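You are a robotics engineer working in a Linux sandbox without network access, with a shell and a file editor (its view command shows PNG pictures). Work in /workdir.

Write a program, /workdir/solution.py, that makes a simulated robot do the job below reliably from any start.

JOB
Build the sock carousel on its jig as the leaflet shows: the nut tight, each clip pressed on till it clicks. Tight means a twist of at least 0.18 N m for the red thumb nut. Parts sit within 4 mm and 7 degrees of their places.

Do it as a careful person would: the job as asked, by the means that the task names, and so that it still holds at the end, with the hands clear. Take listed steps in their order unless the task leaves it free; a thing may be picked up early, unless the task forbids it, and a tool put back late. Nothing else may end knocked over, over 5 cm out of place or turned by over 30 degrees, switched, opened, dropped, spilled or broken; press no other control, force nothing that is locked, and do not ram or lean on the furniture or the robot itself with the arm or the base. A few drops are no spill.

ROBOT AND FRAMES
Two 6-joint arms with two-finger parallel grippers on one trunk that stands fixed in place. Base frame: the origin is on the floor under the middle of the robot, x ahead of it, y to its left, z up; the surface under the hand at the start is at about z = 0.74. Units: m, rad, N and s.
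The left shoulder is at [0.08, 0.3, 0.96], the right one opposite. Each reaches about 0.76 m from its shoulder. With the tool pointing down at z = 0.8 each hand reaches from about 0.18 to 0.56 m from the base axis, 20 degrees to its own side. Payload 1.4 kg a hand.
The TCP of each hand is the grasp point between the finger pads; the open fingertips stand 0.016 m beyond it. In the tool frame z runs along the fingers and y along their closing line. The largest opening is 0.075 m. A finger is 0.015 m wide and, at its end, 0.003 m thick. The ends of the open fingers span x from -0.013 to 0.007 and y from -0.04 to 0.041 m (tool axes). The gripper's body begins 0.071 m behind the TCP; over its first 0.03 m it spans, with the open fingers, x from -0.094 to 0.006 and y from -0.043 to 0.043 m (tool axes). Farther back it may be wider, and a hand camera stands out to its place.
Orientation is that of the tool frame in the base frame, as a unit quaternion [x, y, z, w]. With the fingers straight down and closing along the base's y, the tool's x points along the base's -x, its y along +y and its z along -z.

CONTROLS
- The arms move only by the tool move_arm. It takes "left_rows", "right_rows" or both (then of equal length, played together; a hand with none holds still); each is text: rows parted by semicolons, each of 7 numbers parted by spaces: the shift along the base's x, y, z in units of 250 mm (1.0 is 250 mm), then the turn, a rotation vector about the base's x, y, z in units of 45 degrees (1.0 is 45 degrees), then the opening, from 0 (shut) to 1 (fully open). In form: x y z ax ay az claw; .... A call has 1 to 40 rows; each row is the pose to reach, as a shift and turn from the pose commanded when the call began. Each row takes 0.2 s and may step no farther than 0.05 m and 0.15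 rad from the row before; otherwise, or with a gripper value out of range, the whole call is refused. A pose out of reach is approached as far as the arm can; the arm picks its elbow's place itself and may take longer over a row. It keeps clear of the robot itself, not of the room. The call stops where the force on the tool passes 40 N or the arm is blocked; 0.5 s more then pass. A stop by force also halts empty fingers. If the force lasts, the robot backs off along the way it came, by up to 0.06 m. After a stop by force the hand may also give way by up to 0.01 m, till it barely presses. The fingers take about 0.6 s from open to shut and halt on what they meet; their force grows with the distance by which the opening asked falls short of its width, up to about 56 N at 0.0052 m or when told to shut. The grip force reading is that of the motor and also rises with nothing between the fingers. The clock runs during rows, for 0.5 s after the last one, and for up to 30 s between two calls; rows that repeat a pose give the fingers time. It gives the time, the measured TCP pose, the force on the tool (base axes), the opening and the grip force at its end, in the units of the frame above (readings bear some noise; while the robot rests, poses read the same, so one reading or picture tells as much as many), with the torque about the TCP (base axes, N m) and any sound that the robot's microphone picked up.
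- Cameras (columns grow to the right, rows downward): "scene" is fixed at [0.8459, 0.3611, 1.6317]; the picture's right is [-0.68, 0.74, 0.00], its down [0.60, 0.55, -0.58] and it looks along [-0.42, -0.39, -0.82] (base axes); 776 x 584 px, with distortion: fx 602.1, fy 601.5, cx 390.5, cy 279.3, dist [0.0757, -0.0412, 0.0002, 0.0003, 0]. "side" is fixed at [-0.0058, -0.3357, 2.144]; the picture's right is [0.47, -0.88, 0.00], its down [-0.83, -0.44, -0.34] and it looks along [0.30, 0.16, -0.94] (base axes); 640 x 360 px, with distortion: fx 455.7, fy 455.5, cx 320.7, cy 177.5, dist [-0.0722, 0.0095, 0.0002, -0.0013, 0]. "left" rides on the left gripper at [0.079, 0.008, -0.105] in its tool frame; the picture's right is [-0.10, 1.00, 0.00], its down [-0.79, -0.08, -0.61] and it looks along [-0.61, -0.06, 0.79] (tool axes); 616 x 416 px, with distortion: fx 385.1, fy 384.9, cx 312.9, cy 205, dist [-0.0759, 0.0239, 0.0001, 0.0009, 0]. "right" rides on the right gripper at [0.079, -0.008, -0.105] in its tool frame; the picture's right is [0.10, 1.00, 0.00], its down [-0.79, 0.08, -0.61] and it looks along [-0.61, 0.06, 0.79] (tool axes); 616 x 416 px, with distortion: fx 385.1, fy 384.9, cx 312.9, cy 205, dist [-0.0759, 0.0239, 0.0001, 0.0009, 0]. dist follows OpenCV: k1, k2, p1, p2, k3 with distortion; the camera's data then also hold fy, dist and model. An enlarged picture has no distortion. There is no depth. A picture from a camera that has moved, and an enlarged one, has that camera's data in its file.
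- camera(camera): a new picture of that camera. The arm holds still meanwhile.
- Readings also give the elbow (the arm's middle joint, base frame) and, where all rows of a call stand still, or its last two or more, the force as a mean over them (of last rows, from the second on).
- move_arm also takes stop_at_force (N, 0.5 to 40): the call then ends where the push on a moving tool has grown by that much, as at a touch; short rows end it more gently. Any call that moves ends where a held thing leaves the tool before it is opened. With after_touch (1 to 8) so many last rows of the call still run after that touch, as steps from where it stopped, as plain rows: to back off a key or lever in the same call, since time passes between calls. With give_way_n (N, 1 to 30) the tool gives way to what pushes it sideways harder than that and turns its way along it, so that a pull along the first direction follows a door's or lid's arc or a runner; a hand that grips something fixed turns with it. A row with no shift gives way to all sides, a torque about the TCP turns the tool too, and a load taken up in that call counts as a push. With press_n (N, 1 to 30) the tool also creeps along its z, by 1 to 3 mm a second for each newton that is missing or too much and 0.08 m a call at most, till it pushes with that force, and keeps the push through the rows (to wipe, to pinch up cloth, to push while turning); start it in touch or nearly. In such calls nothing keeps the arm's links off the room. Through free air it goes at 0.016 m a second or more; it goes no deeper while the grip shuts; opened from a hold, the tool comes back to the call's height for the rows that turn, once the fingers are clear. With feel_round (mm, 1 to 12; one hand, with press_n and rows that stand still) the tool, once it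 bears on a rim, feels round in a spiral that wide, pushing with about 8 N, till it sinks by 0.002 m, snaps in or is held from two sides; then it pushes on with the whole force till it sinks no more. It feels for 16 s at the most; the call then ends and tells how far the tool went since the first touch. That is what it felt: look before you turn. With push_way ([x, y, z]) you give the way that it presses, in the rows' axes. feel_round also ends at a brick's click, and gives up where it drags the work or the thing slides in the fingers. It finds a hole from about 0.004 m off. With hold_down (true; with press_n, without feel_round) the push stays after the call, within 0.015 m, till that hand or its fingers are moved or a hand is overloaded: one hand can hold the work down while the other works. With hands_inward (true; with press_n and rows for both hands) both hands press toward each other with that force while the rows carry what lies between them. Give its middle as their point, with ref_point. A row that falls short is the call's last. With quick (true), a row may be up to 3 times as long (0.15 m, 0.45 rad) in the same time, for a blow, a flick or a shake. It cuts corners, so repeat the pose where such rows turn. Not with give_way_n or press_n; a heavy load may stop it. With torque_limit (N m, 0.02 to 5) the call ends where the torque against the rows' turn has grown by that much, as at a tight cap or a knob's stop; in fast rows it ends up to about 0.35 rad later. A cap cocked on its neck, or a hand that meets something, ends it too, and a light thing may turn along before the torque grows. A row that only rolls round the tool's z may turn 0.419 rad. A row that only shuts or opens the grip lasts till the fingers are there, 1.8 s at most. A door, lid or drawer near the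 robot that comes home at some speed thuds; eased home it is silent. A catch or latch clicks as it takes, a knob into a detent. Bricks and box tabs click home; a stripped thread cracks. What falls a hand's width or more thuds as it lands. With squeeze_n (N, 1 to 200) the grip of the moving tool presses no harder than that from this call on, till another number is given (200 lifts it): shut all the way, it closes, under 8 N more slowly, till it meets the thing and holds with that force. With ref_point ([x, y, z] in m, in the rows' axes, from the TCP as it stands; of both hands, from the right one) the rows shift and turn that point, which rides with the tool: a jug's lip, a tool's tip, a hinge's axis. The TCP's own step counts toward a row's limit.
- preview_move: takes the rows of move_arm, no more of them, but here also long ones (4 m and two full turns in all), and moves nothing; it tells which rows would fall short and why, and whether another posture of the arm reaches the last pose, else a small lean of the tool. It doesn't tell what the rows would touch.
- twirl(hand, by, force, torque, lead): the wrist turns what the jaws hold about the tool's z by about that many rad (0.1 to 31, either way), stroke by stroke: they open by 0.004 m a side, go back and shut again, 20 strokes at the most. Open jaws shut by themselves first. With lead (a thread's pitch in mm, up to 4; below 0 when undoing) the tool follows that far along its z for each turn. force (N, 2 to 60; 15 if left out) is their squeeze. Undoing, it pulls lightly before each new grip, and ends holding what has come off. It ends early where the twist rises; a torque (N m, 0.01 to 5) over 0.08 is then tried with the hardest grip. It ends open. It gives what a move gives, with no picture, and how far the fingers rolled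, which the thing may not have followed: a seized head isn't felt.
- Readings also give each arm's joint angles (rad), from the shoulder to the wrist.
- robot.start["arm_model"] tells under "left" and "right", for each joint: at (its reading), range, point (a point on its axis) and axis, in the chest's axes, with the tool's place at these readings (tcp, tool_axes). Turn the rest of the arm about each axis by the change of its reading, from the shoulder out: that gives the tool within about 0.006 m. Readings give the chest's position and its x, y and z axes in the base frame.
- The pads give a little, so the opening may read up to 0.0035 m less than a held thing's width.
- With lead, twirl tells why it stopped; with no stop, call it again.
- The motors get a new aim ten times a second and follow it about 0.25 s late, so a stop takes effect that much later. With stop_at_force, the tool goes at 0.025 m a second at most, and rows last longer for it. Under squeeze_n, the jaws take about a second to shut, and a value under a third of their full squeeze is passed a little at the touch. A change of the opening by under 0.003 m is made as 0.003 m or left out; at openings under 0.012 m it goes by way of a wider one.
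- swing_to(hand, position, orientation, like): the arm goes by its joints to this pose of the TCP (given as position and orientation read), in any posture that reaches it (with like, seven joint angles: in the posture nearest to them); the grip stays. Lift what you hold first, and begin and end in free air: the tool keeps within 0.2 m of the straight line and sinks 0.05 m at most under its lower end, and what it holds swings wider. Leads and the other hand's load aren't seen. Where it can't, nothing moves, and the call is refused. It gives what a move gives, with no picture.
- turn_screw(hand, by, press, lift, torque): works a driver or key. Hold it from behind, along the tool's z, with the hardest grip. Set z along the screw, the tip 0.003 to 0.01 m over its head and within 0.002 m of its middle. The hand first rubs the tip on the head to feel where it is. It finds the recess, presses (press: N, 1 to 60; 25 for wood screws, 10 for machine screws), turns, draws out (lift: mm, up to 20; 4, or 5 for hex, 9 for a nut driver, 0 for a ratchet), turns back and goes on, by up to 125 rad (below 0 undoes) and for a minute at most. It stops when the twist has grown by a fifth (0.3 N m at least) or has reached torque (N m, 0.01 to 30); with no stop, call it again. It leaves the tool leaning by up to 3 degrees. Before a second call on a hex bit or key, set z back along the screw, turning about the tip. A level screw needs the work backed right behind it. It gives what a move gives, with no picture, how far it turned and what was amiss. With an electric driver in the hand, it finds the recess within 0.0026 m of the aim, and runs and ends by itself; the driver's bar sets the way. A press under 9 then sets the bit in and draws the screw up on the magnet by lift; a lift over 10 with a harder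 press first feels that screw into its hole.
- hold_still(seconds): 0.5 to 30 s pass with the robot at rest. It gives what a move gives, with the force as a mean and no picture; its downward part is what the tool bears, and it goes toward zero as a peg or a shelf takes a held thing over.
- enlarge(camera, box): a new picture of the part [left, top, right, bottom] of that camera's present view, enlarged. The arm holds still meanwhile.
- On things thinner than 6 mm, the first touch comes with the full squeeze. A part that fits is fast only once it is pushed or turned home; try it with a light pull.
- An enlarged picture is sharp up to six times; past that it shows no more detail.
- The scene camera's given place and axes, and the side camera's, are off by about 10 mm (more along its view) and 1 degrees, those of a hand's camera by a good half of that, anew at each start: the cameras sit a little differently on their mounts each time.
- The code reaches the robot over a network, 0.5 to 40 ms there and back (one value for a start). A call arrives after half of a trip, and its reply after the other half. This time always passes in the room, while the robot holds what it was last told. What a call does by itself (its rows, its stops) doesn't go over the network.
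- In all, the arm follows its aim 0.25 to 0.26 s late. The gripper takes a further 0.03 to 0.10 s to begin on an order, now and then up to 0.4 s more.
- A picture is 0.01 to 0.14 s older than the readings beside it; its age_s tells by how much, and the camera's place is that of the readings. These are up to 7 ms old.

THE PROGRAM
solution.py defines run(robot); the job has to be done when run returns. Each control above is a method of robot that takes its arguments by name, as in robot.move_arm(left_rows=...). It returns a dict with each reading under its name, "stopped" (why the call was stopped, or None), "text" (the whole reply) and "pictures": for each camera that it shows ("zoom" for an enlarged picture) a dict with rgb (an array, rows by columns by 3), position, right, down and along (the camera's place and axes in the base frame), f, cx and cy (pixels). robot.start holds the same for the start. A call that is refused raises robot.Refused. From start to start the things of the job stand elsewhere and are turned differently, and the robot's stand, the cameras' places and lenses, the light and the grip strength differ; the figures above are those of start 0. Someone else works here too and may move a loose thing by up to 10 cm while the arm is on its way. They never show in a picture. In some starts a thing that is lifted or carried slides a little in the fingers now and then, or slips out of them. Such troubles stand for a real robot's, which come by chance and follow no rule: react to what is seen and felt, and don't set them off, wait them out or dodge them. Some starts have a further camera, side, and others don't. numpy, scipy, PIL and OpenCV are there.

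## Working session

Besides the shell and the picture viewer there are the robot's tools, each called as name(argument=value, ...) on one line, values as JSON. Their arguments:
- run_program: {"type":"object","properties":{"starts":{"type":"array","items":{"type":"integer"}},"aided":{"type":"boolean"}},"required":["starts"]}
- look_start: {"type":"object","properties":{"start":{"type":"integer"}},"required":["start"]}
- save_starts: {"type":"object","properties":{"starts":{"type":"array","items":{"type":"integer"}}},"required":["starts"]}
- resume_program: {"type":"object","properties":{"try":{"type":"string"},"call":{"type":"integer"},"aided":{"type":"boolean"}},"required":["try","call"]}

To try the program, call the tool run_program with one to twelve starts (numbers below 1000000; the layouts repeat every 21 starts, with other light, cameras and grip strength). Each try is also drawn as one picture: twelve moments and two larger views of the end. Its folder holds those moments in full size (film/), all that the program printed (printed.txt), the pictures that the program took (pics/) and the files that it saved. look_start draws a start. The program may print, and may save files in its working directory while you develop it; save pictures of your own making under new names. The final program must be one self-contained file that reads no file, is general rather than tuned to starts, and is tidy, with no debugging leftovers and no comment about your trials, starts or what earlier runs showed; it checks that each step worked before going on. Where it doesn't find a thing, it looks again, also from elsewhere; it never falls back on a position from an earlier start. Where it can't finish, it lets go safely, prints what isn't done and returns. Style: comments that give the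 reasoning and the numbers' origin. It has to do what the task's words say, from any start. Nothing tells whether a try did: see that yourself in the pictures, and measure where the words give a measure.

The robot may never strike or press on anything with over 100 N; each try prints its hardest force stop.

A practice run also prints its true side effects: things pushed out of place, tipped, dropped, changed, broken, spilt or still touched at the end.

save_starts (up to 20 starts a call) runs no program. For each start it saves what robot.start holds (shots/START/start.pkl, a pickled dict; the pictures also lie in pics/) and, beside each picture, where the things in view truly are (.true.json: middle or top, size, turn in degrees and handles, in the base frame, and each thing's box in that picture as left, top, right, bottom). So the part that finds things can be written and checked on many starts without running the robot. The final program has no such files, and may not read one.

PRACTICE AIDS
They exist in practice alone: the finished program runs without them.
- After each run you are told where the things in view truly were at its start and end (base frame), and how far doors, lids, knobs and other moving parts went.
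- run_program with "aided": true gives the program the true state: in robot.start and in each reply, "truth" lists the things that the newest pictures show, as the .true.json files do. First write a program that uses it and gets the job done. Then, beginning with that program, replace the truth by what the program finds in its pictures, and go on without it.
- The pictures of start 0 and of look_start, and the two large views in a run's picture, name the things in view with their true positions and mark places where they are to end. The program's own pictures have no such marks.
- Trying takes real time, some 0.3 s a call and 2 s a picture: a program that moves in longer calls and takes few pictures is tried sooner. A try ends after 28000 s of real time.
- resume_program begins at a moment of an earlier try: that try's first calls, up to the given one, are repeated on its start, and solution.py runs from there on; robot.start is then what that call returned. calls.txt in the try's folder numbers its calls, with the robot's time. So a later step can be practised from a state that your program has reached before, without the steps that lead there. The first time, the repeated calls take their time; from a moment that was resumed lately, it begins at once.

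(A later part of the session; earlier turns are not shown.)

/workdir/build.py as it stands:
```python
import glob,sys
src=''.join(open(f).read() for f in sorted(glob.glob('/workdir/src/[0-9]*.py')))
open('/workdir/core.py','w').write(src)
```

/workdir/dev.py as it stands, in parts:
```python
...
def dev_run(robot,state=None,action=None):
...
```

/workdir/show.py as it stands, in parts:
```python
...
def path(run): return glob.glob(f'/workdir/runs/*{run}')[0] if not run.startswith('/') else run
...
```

```bash
cd /workdir; cat src/75_parts.py
```

```text
# ---------------------------------------------------------------- finding the parts

def colour_map(view, colour):
    """How surely each pixel has a part's colour, from 0 to 1. The limits lie midway between the
    parts' tints and those of the table and the wood, in light and in shadow."""
    light, red, yellow = view.tones.transpose(2, 0, 1)
    if colour == "green":
        return ramp(-red, 0.12, 0.26) * ramp(yellow, -0.15, -0.03)
    if colour == "blue":
        return ramp(-yellow, 0.12, 0.26) * ramp(-red, 0.08, 0.2)
    if colour == "red":
        return ramp(red - 0.6 * yellow, 0.22, 0.4)
    if colour == "yellow":
        return ramp(yellow - 1.25 * red, 0.25, 0.42) * ramp(red, -0.12, -0.02) * ramp(yellow, 0.3, 0.45)
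    return ramp(-np.hypot(red, yellow), -0.3, -0.2) * ramp(light, 4.3, 4.7)


def silhouette(view, shape, place, grow=0):
    mask = np.zeros(view.rgb.shape[:2], np.uint8)
    for piece in shape.pieces:
        seen = apply(inv(view.pose) @ place, piece)
        if seen[:, 2].min() > 0.005:
            cv2.fillConvexPoly(mask, cv2.convexHull(np.clip(view.pixels(seen), -3e4, 3e4).round().astype(np.int32)), 1)
    return cv2.dilate(mask, np.ones((2 * grow + 1, 2 * grow + 1), np.uint8)) > 0


def level_moves(kind, place):
    """A lattice of small shifts and turns of a part on a level top, in the part's own axes."""
    steps = np.arange(-9, 9.1, 1.5) * MM
    if kind.round or kind.stands(place):
        return grid_of(steps, steps, *[[0]] * 4) @ both(place)
    yaws = np.arange(-4, 5) * 2 * MM / (kind.high - kind.middle).max()
    along = rot(Z * heading(place[:3, :3] @ kind.length))
    return grid_of(np.arange(-13.5, 14, 1.5) * MM, steps[1:-1], [0], [0], [0], yaws) @ both(along.T @ place[:3, :3])


class Finder(Cell):
    """Keeps the list of parts in step with what the pictures show."""

    def on_jig(self, spot):
        return spot[2] > JIG_TOP - 20 * MM and norm((spot - self.jig[:3, 3])[:2]) < 0.135

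    def support(self, spot):
        """The height of what a thing lies on at this spot."""
        x, y, _ = apply(inv(self.board), spot)
        return JIG_TOP if self.on_jig(spot) else TABLE + BOARD_TOP * MM * (abs(x) < 0.145 and abs(y) < 0.064)

    def uneven(self, spot):
        """Whether a part with its middle here could lean on the board's edge, on a peg or on an arm."""
        x, y, _ = apply(inv(self.board), spot)
        return abs(x) < 0.175 and abs(y) < 0.094 or self.on_jig(spot)

    def screens(self, view):
        """The big things that may hide a part from a camera, in the room's frame; the jig comes first."""
        things = [(RIM, self.jig), (STAND, self.jig), (LEAFLET, self.leaflet), (SHELF, np.eye(4))]
        if view.camera in SIDE:
            things.append((hand_shape(view.opening), view.pose @ inv(self.calibration.mount(view.camera))))
        return things

    def fit_part(self, view, kind, guess, spread, schedule, without=(), roam=False):
        """Lays a part on the edges of a view. spread is given for a shift and a turn about its
        middle, in the guess's own axes. Returns its place and how well it fits, from 0 to 1."""
        centre, back, eye = guess @ pose(kind.middle), pose(-kind.middle), inv(view.pose)
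        blockers = self.blockers(view, without) + [(RIM, eye @ self.jig, 1 * MM)] * int(centre[2, 3] < JIG_TOP - 20 * MM)
        target = (view, kind.shape, lambda x: eye @ centre @ twist(x) @ back, blockers)
        if roam:
            centre = centre @ twist(search_edges(*target, level_moves(kind, guess), 1.5 * MM)[0])
        if not kind.round and not kind.stands(guess):
            # The long edges tell nothing about the place along them: that is searched for.
            centre = centre @ twist(fit_edges([target], spread, schedule[:2], spacing=3.0)[0])
            centre = centre @ twist(search_edges(*target, np.outer(np.arange(-14, 15) * MM, np.r_[kind.length, 0, 0, 0]), MM)[0])
            schedule = schedule[1:]
        x, _, (score,) = fit_edges([target], spread, schedule, spacing=3.0)
        place = centre @ twist(x) @ back
        return place, score + self.evidence(view, kind, place)

    def evidence(self, view, kind, place):
        """What the faces of a part add to the score of its edges."""
        if kind is ARM:
            # An arm's two ends differ in little else than that the hole is dark.
            points = apply(place, np.array([(0, 0, ARM_TOP), (6, 0, ARM_TOP), (-6, 0, ARM_TOP)]) * MM)
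            if place[2, 2] < 0.8 or not self.in_sight(view, points, 2).all():
                return 0.0
            light = sample(view.tones, view.project(points)[:, None])[:, 0, 0]
            return 0.2 * float(ramp(light[1:].mean() - light[0], 0.1, 0.4)) - 0.1
        total, eye = 0.0, unit(apply(inv(place), view.pose[:3, 3]) - kind.middle)
        for normal, across, sign in ((X, Y, -1), (Y, X, 1)) if kind in CLIPS else ():
            # A clip's flat faces are plain, while its sides show the gap between the jaws.
            grid = grid_of(np.linspace(0.33, 0.8, 12) * kind.high[2], np.linspace(-0.5, 0.5, 9) * kind.high[0])
            points = apply(place, grid[:, :1] * Z + grid[:, 1:] * across + np.sign(eye @ normal) * normal * 0.88 * kind.high[0])
            rows = self.in_sight(view, points, 2).reshape(12, 9).all(axis=1)
            if rows.sum() > 3:
                tones = sample(view.tones, view.project(points).reshape(12, 9, 2)[rows])
                busy = ramp(np.median(np.linalg.norm(np.ptp(tones, axis=1), axis=1)), 0.12, 0.4)
                total += 0.08 * sign * (2 * busy - 1) * ramp(abs(eye @ normal), 0.25, 0.5)
        return float(total)

    def resting_spread(self, kind, place, height=1.2):
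        """How far a fit may take a part from a resting place, in the part's axes."""
        leaning = not kind.stands(place) and self.uneven(apply(place, kind.middle))
        room = np.diag([4 * MM, 4 * MM, (5 if leaning else height) * MM] + [(8 if leaning else 0.7) * DEG] * 2 + [(0.01 if kind.round else 10) * DEG]) ** 2
        return both(place.T) @ room @ both(place)

    def colour_share(self, view, kind, place, colours=None):
        """The share of a part's body that is in sight, and how much of that has its colour."""
        points = apply(place, kind.body)
        shown = self.in_sight(view, points, 3)
        colours = colour_map(view, kind.colour).astype(np.float32) if colours is None else colours
        return shown.mean(), sample(colours, view.project(points[shown])[:, None]).mean() if shown.any() else 0.0

    def settle_on(self, view, kind, spot, yaw):
        """The resting place near a spot and heading, either way round, that fits a view best."""
        fits = []
        for rest in kind.rests:
            for flip in (0,) if kind.round else (0, np.pi):
                guess = pose((*spot[:2], self.support(spot)), rot(Z * (yaw + flip))) @ rest
                fits.append(self.fit_part(view, kind, guess, self.resting_spread(kind, guess), view.reaches(spot, (4, 2.5, 1.2, 0))))
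        return max(fits, key=lambda fit: fit[1])

    def blob_guesses(self, view, kind, colours, unknown):
        """Spots and headings at which a part's body would cover its colour best, blob by blob."""
        count, labels, stats, centres = cv2.connectedComponentsWithStats((colours > 0.5).astype(np.uint8))
        height = apply(kind.rests[0], kind.middle)[2]
        flat = apply(kind.rests[0], kind.body)
        length, width = np.ptp(apply(kind.rests[0], kind.shape.corners), axis=0)[:2] / 2
        around = np.array([(x, y * (width + 5 * MM), height) for x in np.linspace(-length, length, 8) for y in (1, -1)]
                          + [(x * (length + 4 * MM), y * width / 2, height) for x in (1, -1) for y in (-1, -0.3, 0.3, 1)])
        for k in 1 + np.argsort(-stats[1:, 4]):
            spot = view.on_level(centres[k], JIG_TOP + height)
            high = self.on_jig(spot)
            spot = spot if high else view.on_level(centres[k], TABLE + height)
            scale = view.f / norm(spot - view.pose[:3, 3])
            if view.rays(centres[k])[2] > -0.4 or not self.on_table(spot) or stats[k, 4] < 1.1 * length * width * scale ** 2:
                continue
            pixels = np.argwhere(labels == k)[:, ::-1]
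            spots = view.on_level(pixels[self.random.integers(len(pixels), size=250)], self.support(spot) + height) - height * Z
            best, maybe = None, colours + 0.5 * unknown[int(high)]
            for yaw in [0] if kind.round else np.arange(0, 180, 5) * DEG:
                inner, outer = (view.project(spots[:, None] + p @ rot(Z * yaw).T) for p in (flat, around))
                score = sample(maybe, inner).mean(axis=1) - 0.6 * sample(colours, outer).mean(axis=1)
                if best is None or score.max() > best[0]:
                    best = score.max(), spots[score.argmax()], yaw
            if best[0] > 0.4:
                yield best[1:]

    def disc_guesses(self, view, colours):
        """The white disc hardly stands out from the table; its dark hole does."""
        cell = 1.5 * MM
        xs, ys = np.arange(-0.26, 0.4, cell), np.arange(-0.65, 0.7, cell)
        spots = apply(self.table, grid_of(xs, ys, [12 * MM])).reshape(len(xs), len(ys), 3)
        uv = np.clip(view.project(spots), -9, 9999)
        light, plain = sample(view.tones, uv)[..., 0], (sample(colours, uv) * view.inside(uv)).astype(np.float32)
        radius = np.hypot(*np.mgrid[-16:17, -16:17]) * cell / MM

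        def mean(image, inner, outer):
            ring = ((radius >= inner) & (radius < outer)).astype(np.float32)
            return cv2.filter2D(image, -1, ring / ring.sum())

        score = (mean(light, 6.5, 10.5) - mean(light, 0, 3.5)) * (mean(plain, 7, 22) > 0.85)
        for _ in range(3):
            i, j = np.unravel_index(score.argmax(), score.shape)
            if score[i, j] > 0.12 and self.in_sight(view, spots[i, j][None])[0]:
                yield spots[i, j] - 12 * MM * Z, 0.0
            score[max(i - 12, 0):i + 13, max(j - 12, 0):j + 13] = 0

    def observe(self, view):
        """Drops the loose parts that a view shows to be gone, finds anew those that it shows
        better than any view before, and adds those that are new."""
        masks = [silhouette(view, shape, place, 2) for shape, place in self.screens(view)]
        hidden = np.any(masks[2:], axis=0)
        for kind in KINDS:
            if len(self.fitted(kind)) == kind.count:
                continue
            colours = (colour_map(view, kind.colour) * ~hidden).astype(np.float32)
            # What can't be seen of a part on the table, and of one on the jig.
            unknown = [(mask * (1 - colours)).astype(np.float32) for mask in (np.any(masks, axis=0), hidden)]
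            doubted = []
            for part in self.loose(kind):
                distance = norm(part.middle - view.pose[:3, 3])
                shown, colour = self.colour_share(view, kind, part.place, colours)
                if shown > 0.5 and distance < 0.6 and (colour < 0.3 or shown ** 2 * view.f / distance > 1.1 * part.sharp):
                    self.parts.remove(part)
                    doubted.append((part, colour))
            for part in self.parts:
                if part.kind is kind:
                    colours[silhouette(view, kind.shape, part.place, 3)] = 0
            found = []
            for _ in range(3):
                guesses = self.disc_guesses(view, colours) if kind is DISC else self.blob_guesses(view, kind, colours, unknown)
                added = [part for part in (self.add_part(view, kind, colours, *guess) for guess in guesses) if part]
                for part in added:
                    colours[silhouette(view, kind.shape, part.place, 3)] = 0
                found += added
                if not added or kind.count == 1:
                    break
            for part, colour in doubted:
                again = min(found, key=lambda p: norm(p.middle - part.middle), default=None)
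                if again and norm(again.middle - part.middle) < 25 * MM:
                    found.remove(again)
                    part.place, part.sharp = again.place, again.sharp
                    self.parts[self.parts.index(again)] = part
                elif colour > 0.3 and kind is not DISC:
                    self.parts.append(part)
        self.trace("seen", view, [(p.kind.shape, p.place) for p in self.parts], [len(self.loose(k)) for k in KINDS])

    def add_part(self, view, kind, colours, spot, yaw):
        distance = norm(spot - view.pose[:3, 3])
        if distance > 0.62:
            return None
        place, score = self.settle_on(view, kind, spot, yaw)
        part = Part(kind, place)
        shown, colour = self.colour_share(view, kind, place, colours)
        twin = any(p.kind is kind and min(s.distance(part.middle) for s in p.solids()) < 2 * MM for p in self.parts)
        if twin or shown < 0.55 or colour < 0.55 or score < 0.25:
            return None
        part.sharp = shown ** 2 * view.f / distance
        self.parts.append(part)
        return part

    def loose(self, kind):
        held = [hand.held for hand in self.hands.values()]
        return [part for part in self.parts if part.kind is kind and not part.fitted and part not in held]

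    def fitted(self, kind):
        return [part for part in self.parts if part.kind is kind and part.fitted]

    def on_table(self, spot, margin=-0.02):
        x, y, _ = apply(inv(self.table), spot)
        return -0.235 + margin < x < 0.43 - margin and abs(y) < 0.7 - margin

    def in_sight(self, view, spots, border=12):
        """Which spots a view shows, with no finger, jig, leaflet or shelf before them."""
        shown = view.inside(view.project(spots), border) & (apply(inv(view.pose), spots)[:, 2] > 0.05)
        for shape, place in self.screens(view):
            shown[shown] = ~shape.hides(apply(inv(place), view.pose[:3, 3]), apply(inv(place), spots[shown]), 1 * MM)
        return shown

    # ------------------------------------------------------------ looking about

    def outlooks(self, hand, aims, distances, each):
        """Views to be had from free postures in which a hand's camera looks at one of the aims."""
        postures = np.vstack([self.viewpoints(hand, aim, distances, 12 * each)[:each] for aim in aims])
        views = []
        for q in postures[self.room_at(hand, postures, hand_balls(hand.name, 0), self.obstacles()) > 0.035] if len(postures) else []:
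            view = copy.copy(hand.any_view)
            view.q, view.opening, view.pose = q, 0.0, self.calibration.tool(hand.name, q) @ self.calibration.mount(hand.name)
            views.append(view)
        return views

    def look_from(self, view):
        hand = self.hands[view.camera]
        hand.opening = 0.0
        self.travel(hand, view.q, 30 * MM)
        return hand.look()

    def spots(self, xs, ys):
        """Spots 2 cm apart, in a part of the table's frame, where something could lie in view."""
        spots = apply(self.table, grid_of(np.arange(*xs, 0.02), np.arange(*ys, 0.02), [6 * MM]))
        spots[np.linalg.norm((spots - self.jig[:3, 3])[:, :2], axis=1) < 0.12, 2] = JIG_TOP + 6 * MM
        ahead, aside, _ = apply(inv(self.leaflet), spots).T
        return spots[((ahead < 0) | (np.abs(aside) > 0.22)) & ((spots[:, 0] > 0.15) | (np.abs(spots[:, 1]) > 0.44))]

    def search(self, spots, done=lambda: False, weights=1.0):
        """Looks down on the spots from about 0.35 m, till all are seen or done() says so."""
        views = [view for hand in self.hands.values()
                 for view in self.outlooks(hand, spots[self.random.integers(len(spots), size=50)], (0.3, 0.45), 3)]
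        for view in views:
            rays = spots - view.pose[:3, 3]
            distance = np.linalg.norm(rays, axis=1)
            view.shown = self.in_sight(view, spots, 25) & (distance < 0.56) & (-rays[:, 2] > 0.62 * distance)
        todo = np.ones(len(spots), bool)
        while not done():
            views = [view for view in views if (view.shown & todo).sum() >= 5]
            if not views:
                break
            view = max(views, key=lambda v: ((v.shown & todo) * weights).sum() / (2 + np.abs(v.q - self.hands[v.camera].q).max()))
            self.observe(self.look_from(view))
            todo &= ~view.shown

    def survey(self):
        """Calibrates both arms on the jig, and finds all that lies round it."""
        self.locate_jig()
        views = []
        for hand in sorted(self.hands.values(), key=lambda hand: norm(arm_base(hand.name) - self.jig[:3, 3])):
            views += self.calibrate(hand)
            self.travel(hand, self.PARKED)
        fixed = self.fixed_views()
        for view in fixed:
            self.sight_jig(view)
        for view in fixed + views:
            view.pose = self.calibration.camera(view)
        self.leaflet, a = find_leaflet(fixed, self.jig[:3, 3])
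        self.board, b = find_board(fixed + views[::2], self.jig[:3, 3])
        # The board lies square to the table.
        self.table = pose((*self.jig[:2, 3], TABLE), self.board[:3, :3])
        self.trace("fixed", fixed[0], [(LEAFLET, self.leaflet), (BOARD, self.board), (RIM, self.jig)], a, b, self.jig[:3, 3] / MM)
        self.search(self.spots((-0.23, 0.32), (-0.48, 0.57)))

    def find(self, kind):
        """Looks for a missing part: first round the place where one was lost, then everywhere."""
        for _ in range(2):
            if not self.loose(kind):
                spots = self.spots((-0.23, 0.43), (-0.68, 0.69))
                near = 0.02 + np.exp(-((spots - self.last_seen)[:, :2] ** 2).sum(axis=1) / 0.15 ** 2)
                self.search(spots, lambda: self.loose(kind), near)
        if not self.loose(kind):
            raise Lacking(f"a {kind.name} isn't to be found")
```

```bash
cd /workdir; cat src/80_plan.py src/85_handle.py
```

```text
# ---------------------------------------------------------------- choosing grasps

# The middle of a pad's contact, and the corners of a fingertip, in the tool's frame.
PAD = np.array([0.5, 0, 10]) * MM
TIP = np.array([(6.2, 0, 15.5), (-4.5, 0, 15.5), (-17.9, 0, 2.4)]) * MM
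HOVER = 40 * MM


def grips_on(kind, place):
    """Where a part at rest can be taken: a point, a closing line and the width there (in the
    part's frame), the height that the fingertips stay above, and a cost."""
    floor = apply(place, kind.shape.corners)[:, 2].min()
    level = [axis for axis in (X, Y, Z) if abs((place[:3, :3] @ axis)[2]) < 0.5]
    if kind.round:
        point, width, under = (8.5, 25.5, 4) if kind is DISC else (11, 28, 5)
        return [(point * MM * Z, rot(Z * a) @ X, width * MM, floor + under * MM, 0) for a in np.arange(0, 180, 15) * DEG]
    if kind is ARM:
        # Near the hole, the push on the pin has little lever to turn the arm in the fingers.
        return [(np.array([x, 0, 5.5]) * MM, axis, (13.8 if axis is Y else 11) * MM, floor, (x - 22) / 60)
                for x in (22, 29, 37, 66, 80) for axis in level if axis is not X]
    shares = ((0.5, 0), (0.62, 0.3)) if kind.stands(place) else ((0.72, 0), (0.6, 0.15), (0.45, 0.4), (0.25, 0.7))
    return [(share * kind.high[2] * Z, axis, 2 * kind.high[0] - 1.5 * MM, floor, cost)
            for share, cost in shares for axis in level if axis is not Z]


def grasps_of(kind, place):
    """Tool poses in a part's frame, leaning about the closing line by any angle that may be of use."""
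    grasps = []
    for point, axis, width, floor, cost in grips_on(kind, place):
        for way in (1, -1):
            line = way * place[:3, :3] @ axis
            upright = aimed(-Z + (Z @ line) * line, np.cross(line, -Z))
            for lean in np.arange(-48, 49, 6) * DEG:
                axes = rot(line * lean) @ upright
                tool = pose(apply(place, point) - axes @ PAD, axes)
                tool[2, 3] += max(floor + 1.5 * MM - apply(tool, TIP)[:, 2].min(), 0)
                tool = inv(place) @ tool
                # With the camera on the far side from an arm's hole, the fingers hide the pin.
                blind = kind is ARM and tool[0, 0] > 0
                grasps.append(SimpleNamespace(kind=kind, tool=tool, width=width, lean=lean, cost=cost + 0.3 * lean ** 2 + 0.6 * blind))
    return grasps


def with_margin(balls):
    """The farther a point is from the fingertips, the less exactly its place is known."""
    return balls + np.outer(0.5 * MM + 0.05 * np.maximum(15 * MM - balls[:, 2], 0), [0, 0, 0, 1])


def backed(tool, distance):
    return tool @ shift(z=-distance)


class Planner(Finder):
    """Chooses a hand and a grasp that serve both to take a part and to put it in its place."""

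    def effort(self, hand, tools):
        return strain(self.calibration.rough_joints(hand.name, tools))

    def room_for(self, hand, tools, balls, solids):
        """The least clearance of a hand and its arm over some poses, also from the arm itself."""
        tools = np.array(tools)
        postures = self.calibration.rough_joints(hand.name, tools)
        if not np.isfinite(strain(postures)).all():
            return -1.0
        balls = carried(tools, balls)
        return min(clearance(balls, solids).min(), clearance(arm_balls(hand.name, postures), solids).min() - 12 * MM,
                   own_room(hand.name, postures, balls).min())

    def opening_for(self, hand, tool, width, solids):
        """The widest useful opening with which the fingers pass the neighbours on their way in
        or out, and the cost of the squeeze. None if there is no room."""
        way = [backed(tool, d * HOVER) for d in (0, 0.2, 0.5, 1)]
        for spare, cost in ((8, 0), (6, 0.1), (4, 0.4), (2.5, 1.0)):
            opening = width + 2 * spare * MM
            balls = with_margin(hand_balls(hand.name, opening))
            if self.room_for(hand, way, balls, solids) > 0:
                # What merely is under the fingertips doesn't count as near.
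                near = clearance(carried(shift(z=3 * MM) @ tool, balls), solids)
                return opening, cost + 0.6 * float(1 - ramp(near, 0, 3 * MM))
        return None, np.inf

    def way_out(self, hand, kind, tool, grasp, solids):
        """A shift that takes a gripped part clear: straight up, or else back along the fingers."""
        balls = np.vstack([with_margin(hand_balls(hand.name, grasp.width)), carried(inv(grasp.tool), kind.balls)])
        away = unit((tool[:3, 3] - self.jig[:3, 3]) * [1, 1, 0])
        for way in (Z, -tool[:3, 2], unit(Z + away), unit(Z + X), unit(0.5 * Z + away), unit(0.5 * Z + X)):
            if self.room_for(hand, [pose(way * d * HOVER) @ tool for d in (0.3, 0.6, 1)], balls, solids) > -0.5 * MM:
                return way * HOVER
        return None

    def take_effort(self, hand, places, grasps):
        tools = np.asarray(places)[..., None, :, :] @ np.array([g.tool for g in grasps])
        return self.effort(hand, tools) + self.effort(hand, backed(tools, HOVER)) + [g.cost for g in grasps]

    def put_effort(self, hand, goals, grasps):
        tools = np.asarray(goals)[:, None] @ np.array([g.tool for g in grasps])
        # The wrist can turn the nut far only about the tool's own axis.
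        askew = np.outer([goal[2, 3] > JIG_TOP for goal in goals], [g.kind is NUT and abs(g.lean) > DEG for g in grasps])
        return self.effort(hand, tools) + self.effort(hand, shift(z=HOVER) @ tools) + np.where(askew, np.inf, 0)

    def plan(self, part, place, goals, prices=0.0, then=None, limit=5.0):
        """The cheapest way to take a part from a place to one of the goals, or None.

        prices are the goals' own costs. then(goal) gives the cost of what is to follow, where
        the price was only a first guess at it."""
        kind, solids, grasps = part.kind, self.obstacles([part]), grasps_of(part.kind, place)
        prices, options = np.broadcast_to(prices, len(goals)), []
        for hand in self.hands.values():
            first = self.take_effort(hand, place, grasps)
            some = np.flatnonzero(first < limit)
            if len(some):
                costs = first[some] + self.put_effort(hand, goals, [grasps[i] for i in some]) + prices[:, None]
                options += [(costs[j, i], hand, some[i], j) for j, i in np.argwhere(costs < limit)]
        options.sort(key=lambda option: option[0])
        takes, sequels, best, tried = {}, {}, None, 0
        for cost, hand, i, j in options:
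            if cost >= limit - 0.1 or tried > (60 if best else 600):
                break
            grasp = grasps[i]
            if (hand, i) not in takes:
                opening, extra = self.opening_for(hand, place @ grasp.tool, grasp.width, solids)
                out = self.way_out(hand, kind, place @ grasp.tool, grasp, solids) if opening else None
                takes[hand, i] = opening, out, np.inf if out is None else extra + 0.3 * (1 - out[2] / HOVER)
            opening, out, extra = takes[hand, i]
            cost += extra
            if cost + sequels.get(j, 0) >= limit:
                continue
            tried += 1
            if self.room_for(hand, [shift(z=d * HOVER) @ goals[j] @ grasp.tool for d in (0, 0.4, 1)],
                             with_margin(hand_balls(hand.name, grasp.width)), solids) < 0:
                continue
            release, extra = self.opening_for(hand, goals[j] @ grasp.tool, grasp.width, solids)
            cost += extra / 2
            if then and cost < limit and j not in sequels:
                sequels[j] = max(then(goals[j]) - prices[j], 0)
            cost += sequels.get(j, 0)
            if cost < limit:
                limit = cost
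                best = SimpleNamespace(cost=cost, hand=hand, part=part, place=place, grasp=grasp, opening=opening, out=out,
                                       goal=goals[j], release=release, final=then is None)
        return best

    def plan_via(self, part, place, stops, goals, limit=8.0):
        """A plan to set a part down at one of the stops, from which it can be taken to a goal."""
        if not len(stops):
            return None
        grasps = grasps_of(part.kind, stops[0])
        prices = np.min([self.take_effort(hand, stops, grasps) + self.put_effort(hand, goals, grasps).min(axis=0)
                         for hand in self.hands.values()], axis=(0, 2))

        def then(stop):
            sequel = self.plan(part, stop, goals)
            return sequel.cost if sequel else np.inf

        return self.plan(part, place, stops, prices, then, limit)

    def table_stops(self, part, rest=None):
        """Places on the bare table, well clear of everything, where a part can be laid."""
        kind, solids = part.kind, self.obstacles([part])[1:]
        if rest is None:
            rest = min(kind.rests, key=lambda rest: norm(np.abs(rest[2, :3]) - np.abs(part.place[2, :3])))
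        spots = grid_of(np.arange(0.26, 0.56, 0.04), np.arange(-0.56, 0.57, 0.04), [TABLE + 10 * MM])
        room = clearance(np.c_[spots, 0 * spots[:, 0]][:, None], solids, 0.1)
        spots = spots[(room > 0.035) & [self.on_table(s, 0.07) for s in spots]]
        spots = spots[self.random.permutation(len(spots))[:40]]
        stops = np.array([on_table(x, y, yaw) @ rest for x, y, _ in spots for yaw in np.arange(0, 360, 30) * DEG]).reshape(-1, 4, 4)
        return stops[clearance(carried(stops, kind.balls), solids) > 0.022]

    def rim_stops(self, part):
        """Free places on the jig's rim, between the arms, where a clip can be stood up."""
        stops = np.array([self.jig @ turn(Z, (k + 0.5) * SLOT_TURN + aside * DEG) @ shift(r * MM) @ turn(Z, yaw * DEG)
                          for k in range(5) for r, aside in ((112, -10), (112, 10), (88, 0)) for yaw in range(0, 360, 15)])
        others = [s for other in self.parts if other is not part for s in other.solids()]
        return stops[clearance(carried(stops, part.kind.balls), others) > 12 * MM]


# ---------------------------------------------------------------- taking and putting

def lift(height):
    return np.r_[0, 0, height, 0, 0, 0]


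class Handler(Planner):

    def go(self, hand, tool, margin=12 * MM):
        q = self.calibration.joints(hand.name, tool)
        if np.isnan(q).any():
            raise Trouble("a pose is out of reach")
        self.travel(hand, q, margin)

    def pin_down(self, hand, part):
        """Finds a part's place exactly, and which way round it lies, in an enlarged picture.
        Tells whether it is there."""
        kind = part.kind
        view = hand.zoom(apply(part.place, kind.shape.corners), 10 * MM)
        turns = [np.eye(4)]
        if kind is ARM:
            turns.append(turn(Z, np.pi))
        if kind in CLIPS:
            turns.append(turn(Z, np.pi / 2))
            if not kind.stands(part.place):
                turns += [turn(X if abs(part.place[2, 0]) > 0.7 else Y, np.pi) @ t for t in turns]
        fits = []
        for t in turns:
            guess = part.place @ pose(kind.middle) @ t @ pose(-kind.middle)
            if kind in CLIPS and not kind.stands(guess) and not self.uneven(part.middle):
                rest = min(kind.rests, key=lambda rest: norm(np.abs(rest[2, :2]) - np.abs(guess[2, :2])))
                guess = on_table(*part.middle[:2], heading(guess[:3, 2])) @ rest
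            fits.append(self.fit_part(view, kind, guess, self.resting_spread(kind, guess, 2), view.reaches(part.middle, (2, 1.5, 1, 0.7)), [part], True))
        part.place, score = max(fits, key=lambda fit: fit[1])
        shown, colour = self.colour_share(view, kind, part.place)
        self.trace("pin", view, [(kind.shape, part.place)], np.round([f[1] for f in fits], 2), shown, float(colour))
        return score > 0.3 or kind is not DISC and score > 0.12 and colour > 0.6

    def take(self, plan):
        """Looks at the part from close by, and takes it as planned. Tells whether it lay as
        expected; if not, the list of parts has been brought up to date."""
        hand, part, grasp = plan.hand, plan.part, plan.grasp
        hand.opening, self.last_seen = plan.opening, part.middle
        self.go(hand, backed(plan.place @ grasp.tool, HOVER))
        self.observe(hand.look())
        if part not in self.parts:
            return False
        if not self.pin_down(hand, part):
            self.parts.remove(part)
            return False
        part.sharp = np.inf
        # The planned grasp serves as well on a part that is turned about its own axis of symmetry.
        turns = np.arange(0, 360, 3 if part.kind.round else 180 if part.kind in CLIPS else 360) * DEG
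        part.place = min((part.place @ turn(Z, a) for a in turns), key=lambda place: norm(gap(plan.place, place)[3:]))
        tool = part.place @ grasp.tool
        change = gap(plan.place @ grasp.tool, tool)
        solids = self.obstacles([part])
        if (norm(change[:3]) > 15 * MM or norm(change[3:]) > 10 * DEG
                or self.room_for(hand, [backed(tool, d * HOVER) for d in (0, 0.3)], with_margin(hand.balls()), solids[1:]) < -1 * MM):
            return False
        tool[2, 3] += max(apply(part.place, part.kind.shape.corners)[:, 2].min() + 1.5 * MM - apply(tool, TIP)[:, 2].min(), 0)
        hand.settle(backed(tool, 14 * MM), 3 * MM, tries=1)
        miss = hand.settle(tool, 1.5 * MM, 8 * MM, tries=2)
        hand.open(0)
        self.trace("take", None, miss / MM, hand.width, hand.reply[hand.name + "_gripper_force"], hand.force)
        if not grasp.width - 5 * MM < hand.width < grasp.width + 2.5 * MM:
            hand.open(plan.opening)
            hand.slide(hand.step_to(backed(tool, HOVER)))
            part.sharp = 0.0
            raise Trouble("the fingers didn't close on the " + part.kind.name)
        # The closing fingers square the part between them; only its place along them is open.
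        off = inv(hand.tool) @ part.place @ grasp.tool
        hand.held, hand.grip = part, shift(x=off[0, 3], z=off[2, 3]) @ turn(Y, rotvec(off)[1]) @ inv(grasp.tool)
        hand.slide(np.r_[plan.out, 0, 0, 0], 0.015)
        return True

    def fit_held(self, hand, view):
        """Finds how the part sits in the fingers: it may have slid along them or turned between them."""
        kind, own = hand.held.kind, inv(self.calibration.mount(hand.name))
        schedule = view.reaches(apply(hand.tool, PAD), (2, 1, 0.7))
        blockers = [(hand_shape(view.opening), own, 0.8 * MM)]
        across = unit(np.cross(Y, apply(hand.grip, kind.middle) - inv(own)[:3, 3]))
        slides = np.array([np.r_[across * d, Y * a] for d in np.arange(-10, 10.1, 0.5) * MM for a in np.array([-3, 0, 3]) * DEG])
        ray = unit(apply(own @ hand.grip, kind.middle))

        def moved(grip, x):
            return pose(PAD) @ twist(x[:6]) @ pose(-PAD) @ grip

        def fit(grip):
            # Bevels make a part look some hundredths smaller or larger. A seventh unknown, along
            # the line of sight, takes that up, so that it isn't taken for a slide.
            x, _, (score,) = fit_edges([(view, kind.shape, lambda x: pose(ray * x[6]) @ own @ moved(grip, x), blockers)],
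                                       [1.5 * MM, 0.7 * MM, 1.5 * MM, 1.5 * DEG, 3 * DEG, 1.5 * DEG, 4 * MM], schedule, 4.0)
            grip = moved(grip, x)
            return score + (kind is ARM) * self.evidence(view, kind, view.pose @ own @ grip), grip

        score, grip = fit(hand.grip)
        first = score
        for angle in (0, 9, -9, 18, -18, 27, -27):
            if angle and score > 0.5:
                break
            turned = moved(hand.grip, np.r_[0, 0, 0, Y * angle * DEG])
            other = fit(moved(turned, search_edges(view, kind.shape, lambda x: own @ moved(turned, x), blockers, slides, MM)[0]))
            if other[0] > score + 0.06:
                score, grip = other
        self.trace("held", view, [(kind.shape, view.pose @ own @ grip)], round(first, 2), round(score, 2), gap(hand.grip, grip) / ([MM] * 3 + [DEG] * 3), round(hand.width / MM, 1))
        hand.grip = grip

    def local_error(self, view, point, landmarks):
        """The shift, across the line of sight to a point, by which the fixed things round it appear
        off their known places from this posture, and the covariance of that shift."""
        eye, across = inv(view.pose), aimed(point - view.pose[:3, 3], X + Y + Z)[:, :2]
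        blockers = [self.blockers(view, [p for p in self.parts if p.place is place]) for _, place in landmarks]

        def targets(start):
            return [(view, shape, lambda x, place=place: eye @ pose(across @ (start + x)) @ place, blocked)
                    for (shape, place), blocked in zip(landmarks, blockers)]

        steps = np.arange(-4, 4.1, 0.5) * MM
        counts = np.array([len(Edges(view, shape, place(np.zeros(2)), blocked)) for _, shape, place, blocked in targets(0)])
        start, _ = search_edges(*targets(0)[int(np.argmax(counts > 0.3 * counts.max()))], grid_of(steps, steps), 0.5 * MM)
        x, covariance, scores = fit_edges(targets(start), [1.5 * MM] * 2, [max(r, 4) for r in view.reaches(point, (1.5, 1.2))], 4.0)
        seen = counts @ scores > 0.18 * counts.sum()
        self.trace("target", view, [(shape, pose(across @ (start + x)) @ place) for shape, place in landmarks], round(counts @ scores / max(counts.sum(), 1), 2), counts.sum(), across @ (start + x) / MM, np.sqrt(np.linalg.eigvalsh(covariance)) / MM)
        if not seen:
            return np.zeros(3), across @ across.T * (1.5 * MM) ** 2
        return across @ (start + x), across @ covariance @ across.T

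    def aim(self, plan, entry, landmarks, height):
        """Brings the held part's hole to a height over its pin, whose top is entry above the part's
        goal. Returns the goal as seen from there, and the covariance of what the picture leaves open."""
        hand = plan.hand
        hand.settle(shift(z=entry + height + 9 * MM) @ plan.goal @ inv(hand.grip), 3 * MM, 0.01, 1)
        hand.slide(hand.step_to(shift(z=entry + height) @ plan.goal @ inv(hand.grip)), 5 * MM)
        top = plan.goal[:3, 3] + entry * Z
        view = hand.zoom(np.array([top, apply(hand.tool, PAD)]), 25 * MM)
        self.fit_held(hand, view)
        error, covariance = self.local_error(view, top, landmarks)
        ray = unit(top - view.pose[:3, 3])
        return pose(error) @ plan.goal, covariance + (0.7 * MM) ** 2 * np.eye(3) + (2 * MM) ** 2 * np.outer(ray, ray)

    def tap_on(self, hand, goal, doubt, entry, travel, first=None, count=12):
        """Taps the part on the pin till it sinks. Each move ends about 1 mm off at random, and a part
        that is pressed on the pin's top sticks there; so it is lifted between taps, and each tap
        goes where the hole is likeliest after the misses so far. travel is how far it sinks freely;
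        first, if given, is a spot beside the hole at which to feel for the pin's height."""
        spots = grid_of(*[np.arange(-5, 5.1, 0.25) * MM] * 2)
        top, enough = shift(z=entry) @ goal, travel - min(4.5 * MM, 0.45 * travel)
        here, idle = gap(top, hand.tool @ hand.grip), hand.force[2]
        # bound is where the command so far would bring the part in free air.
        bound, upright, depth, levels, misses = here[:3].copy(), -here[3:], 5.5 * MM, [], []
        for _ in range(count):
            # The height at which it touches settles what the picture left open along its line of sight.
            gain = doubt[:2, 2] / (doubt[2, 2] + (0.6 * MM) ** 2) * bool(levels)
            level = np.percentile(levels, 75) if levels else 0.0
            off = spots - gain * level
            far = np.einsum("ij,jk,ik->i", off, np.linalg.inv(doubt[:2, :2] - np.outer(gain, doubt[:2, 2])), off)
            belief = (1 + far / 4) ** -3
            for miss in misses:
                belief *= 1 - 0.8 * np.exp(-((spots - miss) ** 2).sum(axis=1) / (2 * (0.6 * MM) ** 2))
            feeling = first is not None and not levels
            spot = first if feeling else spots[cv2.GaussianBlur(belief.reshape(41, 41), (0, 0), 3).argmax()]
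            over = np.r_[np.r_[spot, level + 5 * MM] - bound, upright]
            step = over + lift(-5 * MM - depth)
            hand.play([over * [0, 0, 1, 0, 0, 0] if levels else over / 2, over, step, step])
            bound, upright = bound + step[:3], 0 * upright
            landed, push = gap(top, hand.tool @ hand.grip), hand.force[2] - idle
            self.trace("tap", None, spot / MM, landed[:2] / MM, landed[2] / MM, push)
            height = landed[2]
            if height < level - 0.8 * MM and not feeling or push < 1.5:
                # Follow it down for as long as it goes.
                while height > level - travel + 1.5 * MM:
                    more = np.clip((height - level + travel) / 2 + 2 * MM, 4 * MM, 6 * MM)
                    hand.slide(lift(-more), rest=1)
                    bound[2] -= more
                    before, height = height, gap(top, hand.tool @ hand.grip)[2]
                    self.trace("more", None, gap(top, hand.tool @ hand.grip)[:2] / MM, height / MM, hand.force[2] - idle)
                    if before - height < 0.4 * more:
                        break
                if height < level - enough and not feeling:
                    return height - bound[2]
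            levels.append(height)
            misses.append(landed[:2])
            bound[:2] += 0.4 * (landed[:2] - bound[:2])
            # The arm gives about 1 mm for each newton, and a tap is to push with about 4 N.
            depth = np.clip(depth + 0.3 * (4 - push) * MM, 4 * MM, 8 * MM)
        hand.slide(lift(max(levels) + 15 * MM - bound[2]))
        return None

    def seat(self, plan, entry, travel, landmarks, height=7 * MM, feel=0.0):
        """Puts the held part's hole over its pin. Returns how far the command then lies below the hand."""
        hand = plan.hand
        self.go(hand, shift(z=entry + height + 9 * MM) @ plan.goal @ inv(hand.grip))
        for attempt in range(3):
            goal, doubt = self.aim(plan, entry, landmarks, height + 4 * MM * attempt)
            if angle_between((hand.tool @ hand.grip)[:3, 2], Z) > 5 * DEG:
                continue
            lag = self.tap_on(hand, goal, doubt, entry, travel, (rot(Z * 2.1 * attempt) @ X * feel)[:2] if feel else None)
            if lag is not None:
                return lag
        raise Trouble("the " + plan.part.kind.name + " doesn't go on")

    def set_down(self, plan):
        """Puts the held part down on a level top, with a light touch."""
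        hand = plan.hand
        for _ in range(2):
            self.go(hand, shift(z=20 * MM) @ plan.goal @ inv(hand.grip))
            self.fit_held(hand, hand.zoom(apply(hand.tool @ hand.grip, plan.part.kind.shape.corners), 8 * MM))
            if norm(gap(plan.goal, hand.tool @ hand.grip)[3:]) < 6 * DEG:
                break
        hand.settle(shift(z=5 * MM) @ plan.goal @ inv(hand.grip), 2 * MM, 0.01, 2)
        bound = height = gap(plan.goal, hand.tool @ hand.grip)[2]
        # It touches where the hand stays behind its command.
        while height - bound < 2.5 * MM and bound > -12 * MM:
            more = max(bound, 0) + 3.5 * MM
            hand.slide(lift(-more), 4 * MM, rest=1)
            bound, height = bound - more, gap(plan.goal, hand.tool @ hand.grip)[2]
        self.trace("set", None, gap(plan.goal, hand.tool @ hand.grip) / ([MM] * 3 + [DEG] * 3), bound / MM, hand.force)
        self.let_go(plan, height - bound)

    def let_go(self, plan, lag):
        """Opens the fingers and draws back. lag is how far the command lies below the hand."""
        hand, part = plan.hand, plan.part
        if lag > 4 * MM:
            hand.slide(lift(lag - 3 * MM), 0.015)
        part.place, part.sharp, hand.held, self.last_seen = plan.goal, np.inf, None, plan.goal[:3, 3]
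        hand.open(plan.release)
        hand.slide(hand.step_to(backed(hand.tool, HOVER)), 0.015)

    def lay_aside(self, hand):
        """Puts the held part down wherever the present grip allows."""
        part, solids = hand.held, self.obstacles()
        grasp = SimpleNamespace(kind=part.kind, tool=inv(hand.grip), lean=0.0)
        stops = np.vstack([self.table_stops(part, rest) for rest in part.kind.rests]
                          + ([self.rim_stops(part), self.table_stops(part, np.eye(4))] if part.kind in CLIPS else []))
        costs = self.put_effort(hand, stops, [grasp])[:, 0]
        for k in np.argsort(costs)[:np.isfinite(costs).sum()][:200]:
            tool = stops[k] @ grasp.tool
            release, _ = self.opening_for(hand, tool, hand.width, solids)
            if release and self.room_for(hand, [tool, shift(z=20 * MM) @ tool], with_margin(hand_balls(hand.name, hand.width)), solids) > 0:
                return self.set_down(SimpleNamespace(hand=hand, part=part, goal=stops[k], release=release))
        raise Trouble("there is no place for the " + part.kind.name)
```

```bash
cd /workdir; python build.py; cat > solution.py <<'E'
import sys,os
os.environ['OMP_NUM_THREADS']='1'
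sys.path.insert(0,'/workdir')
from dev import *
def run(robot):
    dev_run(robot)
E
cat rec.py show.py
```

```text
# dev only: records calls, lets a state be saved and resumed
import pickle,time,numpy as np,copy,cv2
class Rec:
    def __init__(s,robot,n=0): s.r=robot;s.n=n;s.start=robot.start;s.Refused=robot.Refused;s.t0=time.time();s.f=open('log.pkl','wb');s.note=None;s.time=0
    def __getattr__(s,name):
        if name.startswith('__') or name in('r','n','log'): raise AttributeError(name)
        f=getattr(s.r,name)
        def g(**kw):
            out=f(**kw);s.n+=1;s.time=out.get('time',s.time)
            pickle.dump((s.n,name,kw,{k:v for k,v in out.items() if k!='pictures'}),s.f);s.f.flush()
            if s.note and (out.get('stopped') or out.get('heard')): s.note(s.n,'  !',out.get('stopped'),out.get('heard'))
            return out
        return g
def stream(path):
    with open(path,'rb') as f:
        while True:
            try: yield pickle.load(f)
            except (EOFError,pickle.UnpicklingError): return
def slim(v):
    v=copy.copy(v);v.tones=None;v.known_slopes={};return v
def save(cell,path):
    r=cell.robot;cell.robot=None
    for h in cell.hands.values(): h.robot=None;h.reply={k:v for k,v in h.reply.items() if k!='pictures'}
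    pickle.dump((r.n,cell),open(path,'wb'));cell.robot=r
    for h in cell.hands.values(): h.robot=r
def relink(cell):
    import core
    for p in cell.parts: p.kind=next(k for k in core.KINDS if k.name==p.kind.name)
    return cell
def load(path,robot):
    n,cell=pickle.load(open(path,'rb'));r=Rec(robot,n);cell.robot=r
    for h in cell.hands.values(): h.robot=r;h.note(robot.start)
    return relink(cell)
def state(path): return relink(pickle.load(open(path,'rb'))[1])
# python show.py RUN sel [cols] [width] [raw]; sel: comma list of call numbers, ranges a-b, or tags (tag@a-b)
from dev import *
import sys,rec,glob
def path(run): return glob.glob(f'/workdir/runs/*{run}')[0] if not run.startswith('/') else run
def load(run): return rec.stream(path(run)+'/views.pkl')
def match(s,n,tag):
    if '@' in s: t,r=s.split('@');return t==tag and match(r,n,tag)
    if not s[0].isdigit(): return s==tag
    a,*b=map(int,s.split('-'));return a<=n<=(b[0] if b else a)
if __name__=='__main__':
    a=sys.argv;ims=[];lab=[]
    for n,tag,v,P,G in load(a[1]):
        if any(match(s,n,tag) for s in a[2].split(',')):
            ims.append(v.rgb if 'raw' in a else draw(v,[(NAMED[k],inv(v.pose)@p) for k,p in P if (inv(v.pose)@p)[2,3]>.02]));lab.append(f'{n} {tag}')
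    cols=int(a[3]) if len(a)>3 else 4
    grid(ims[:30],'/workdir/v/a.png',min(cols,len(ims)),int(a[4]) if len(a)>4 else 460,lab)
```

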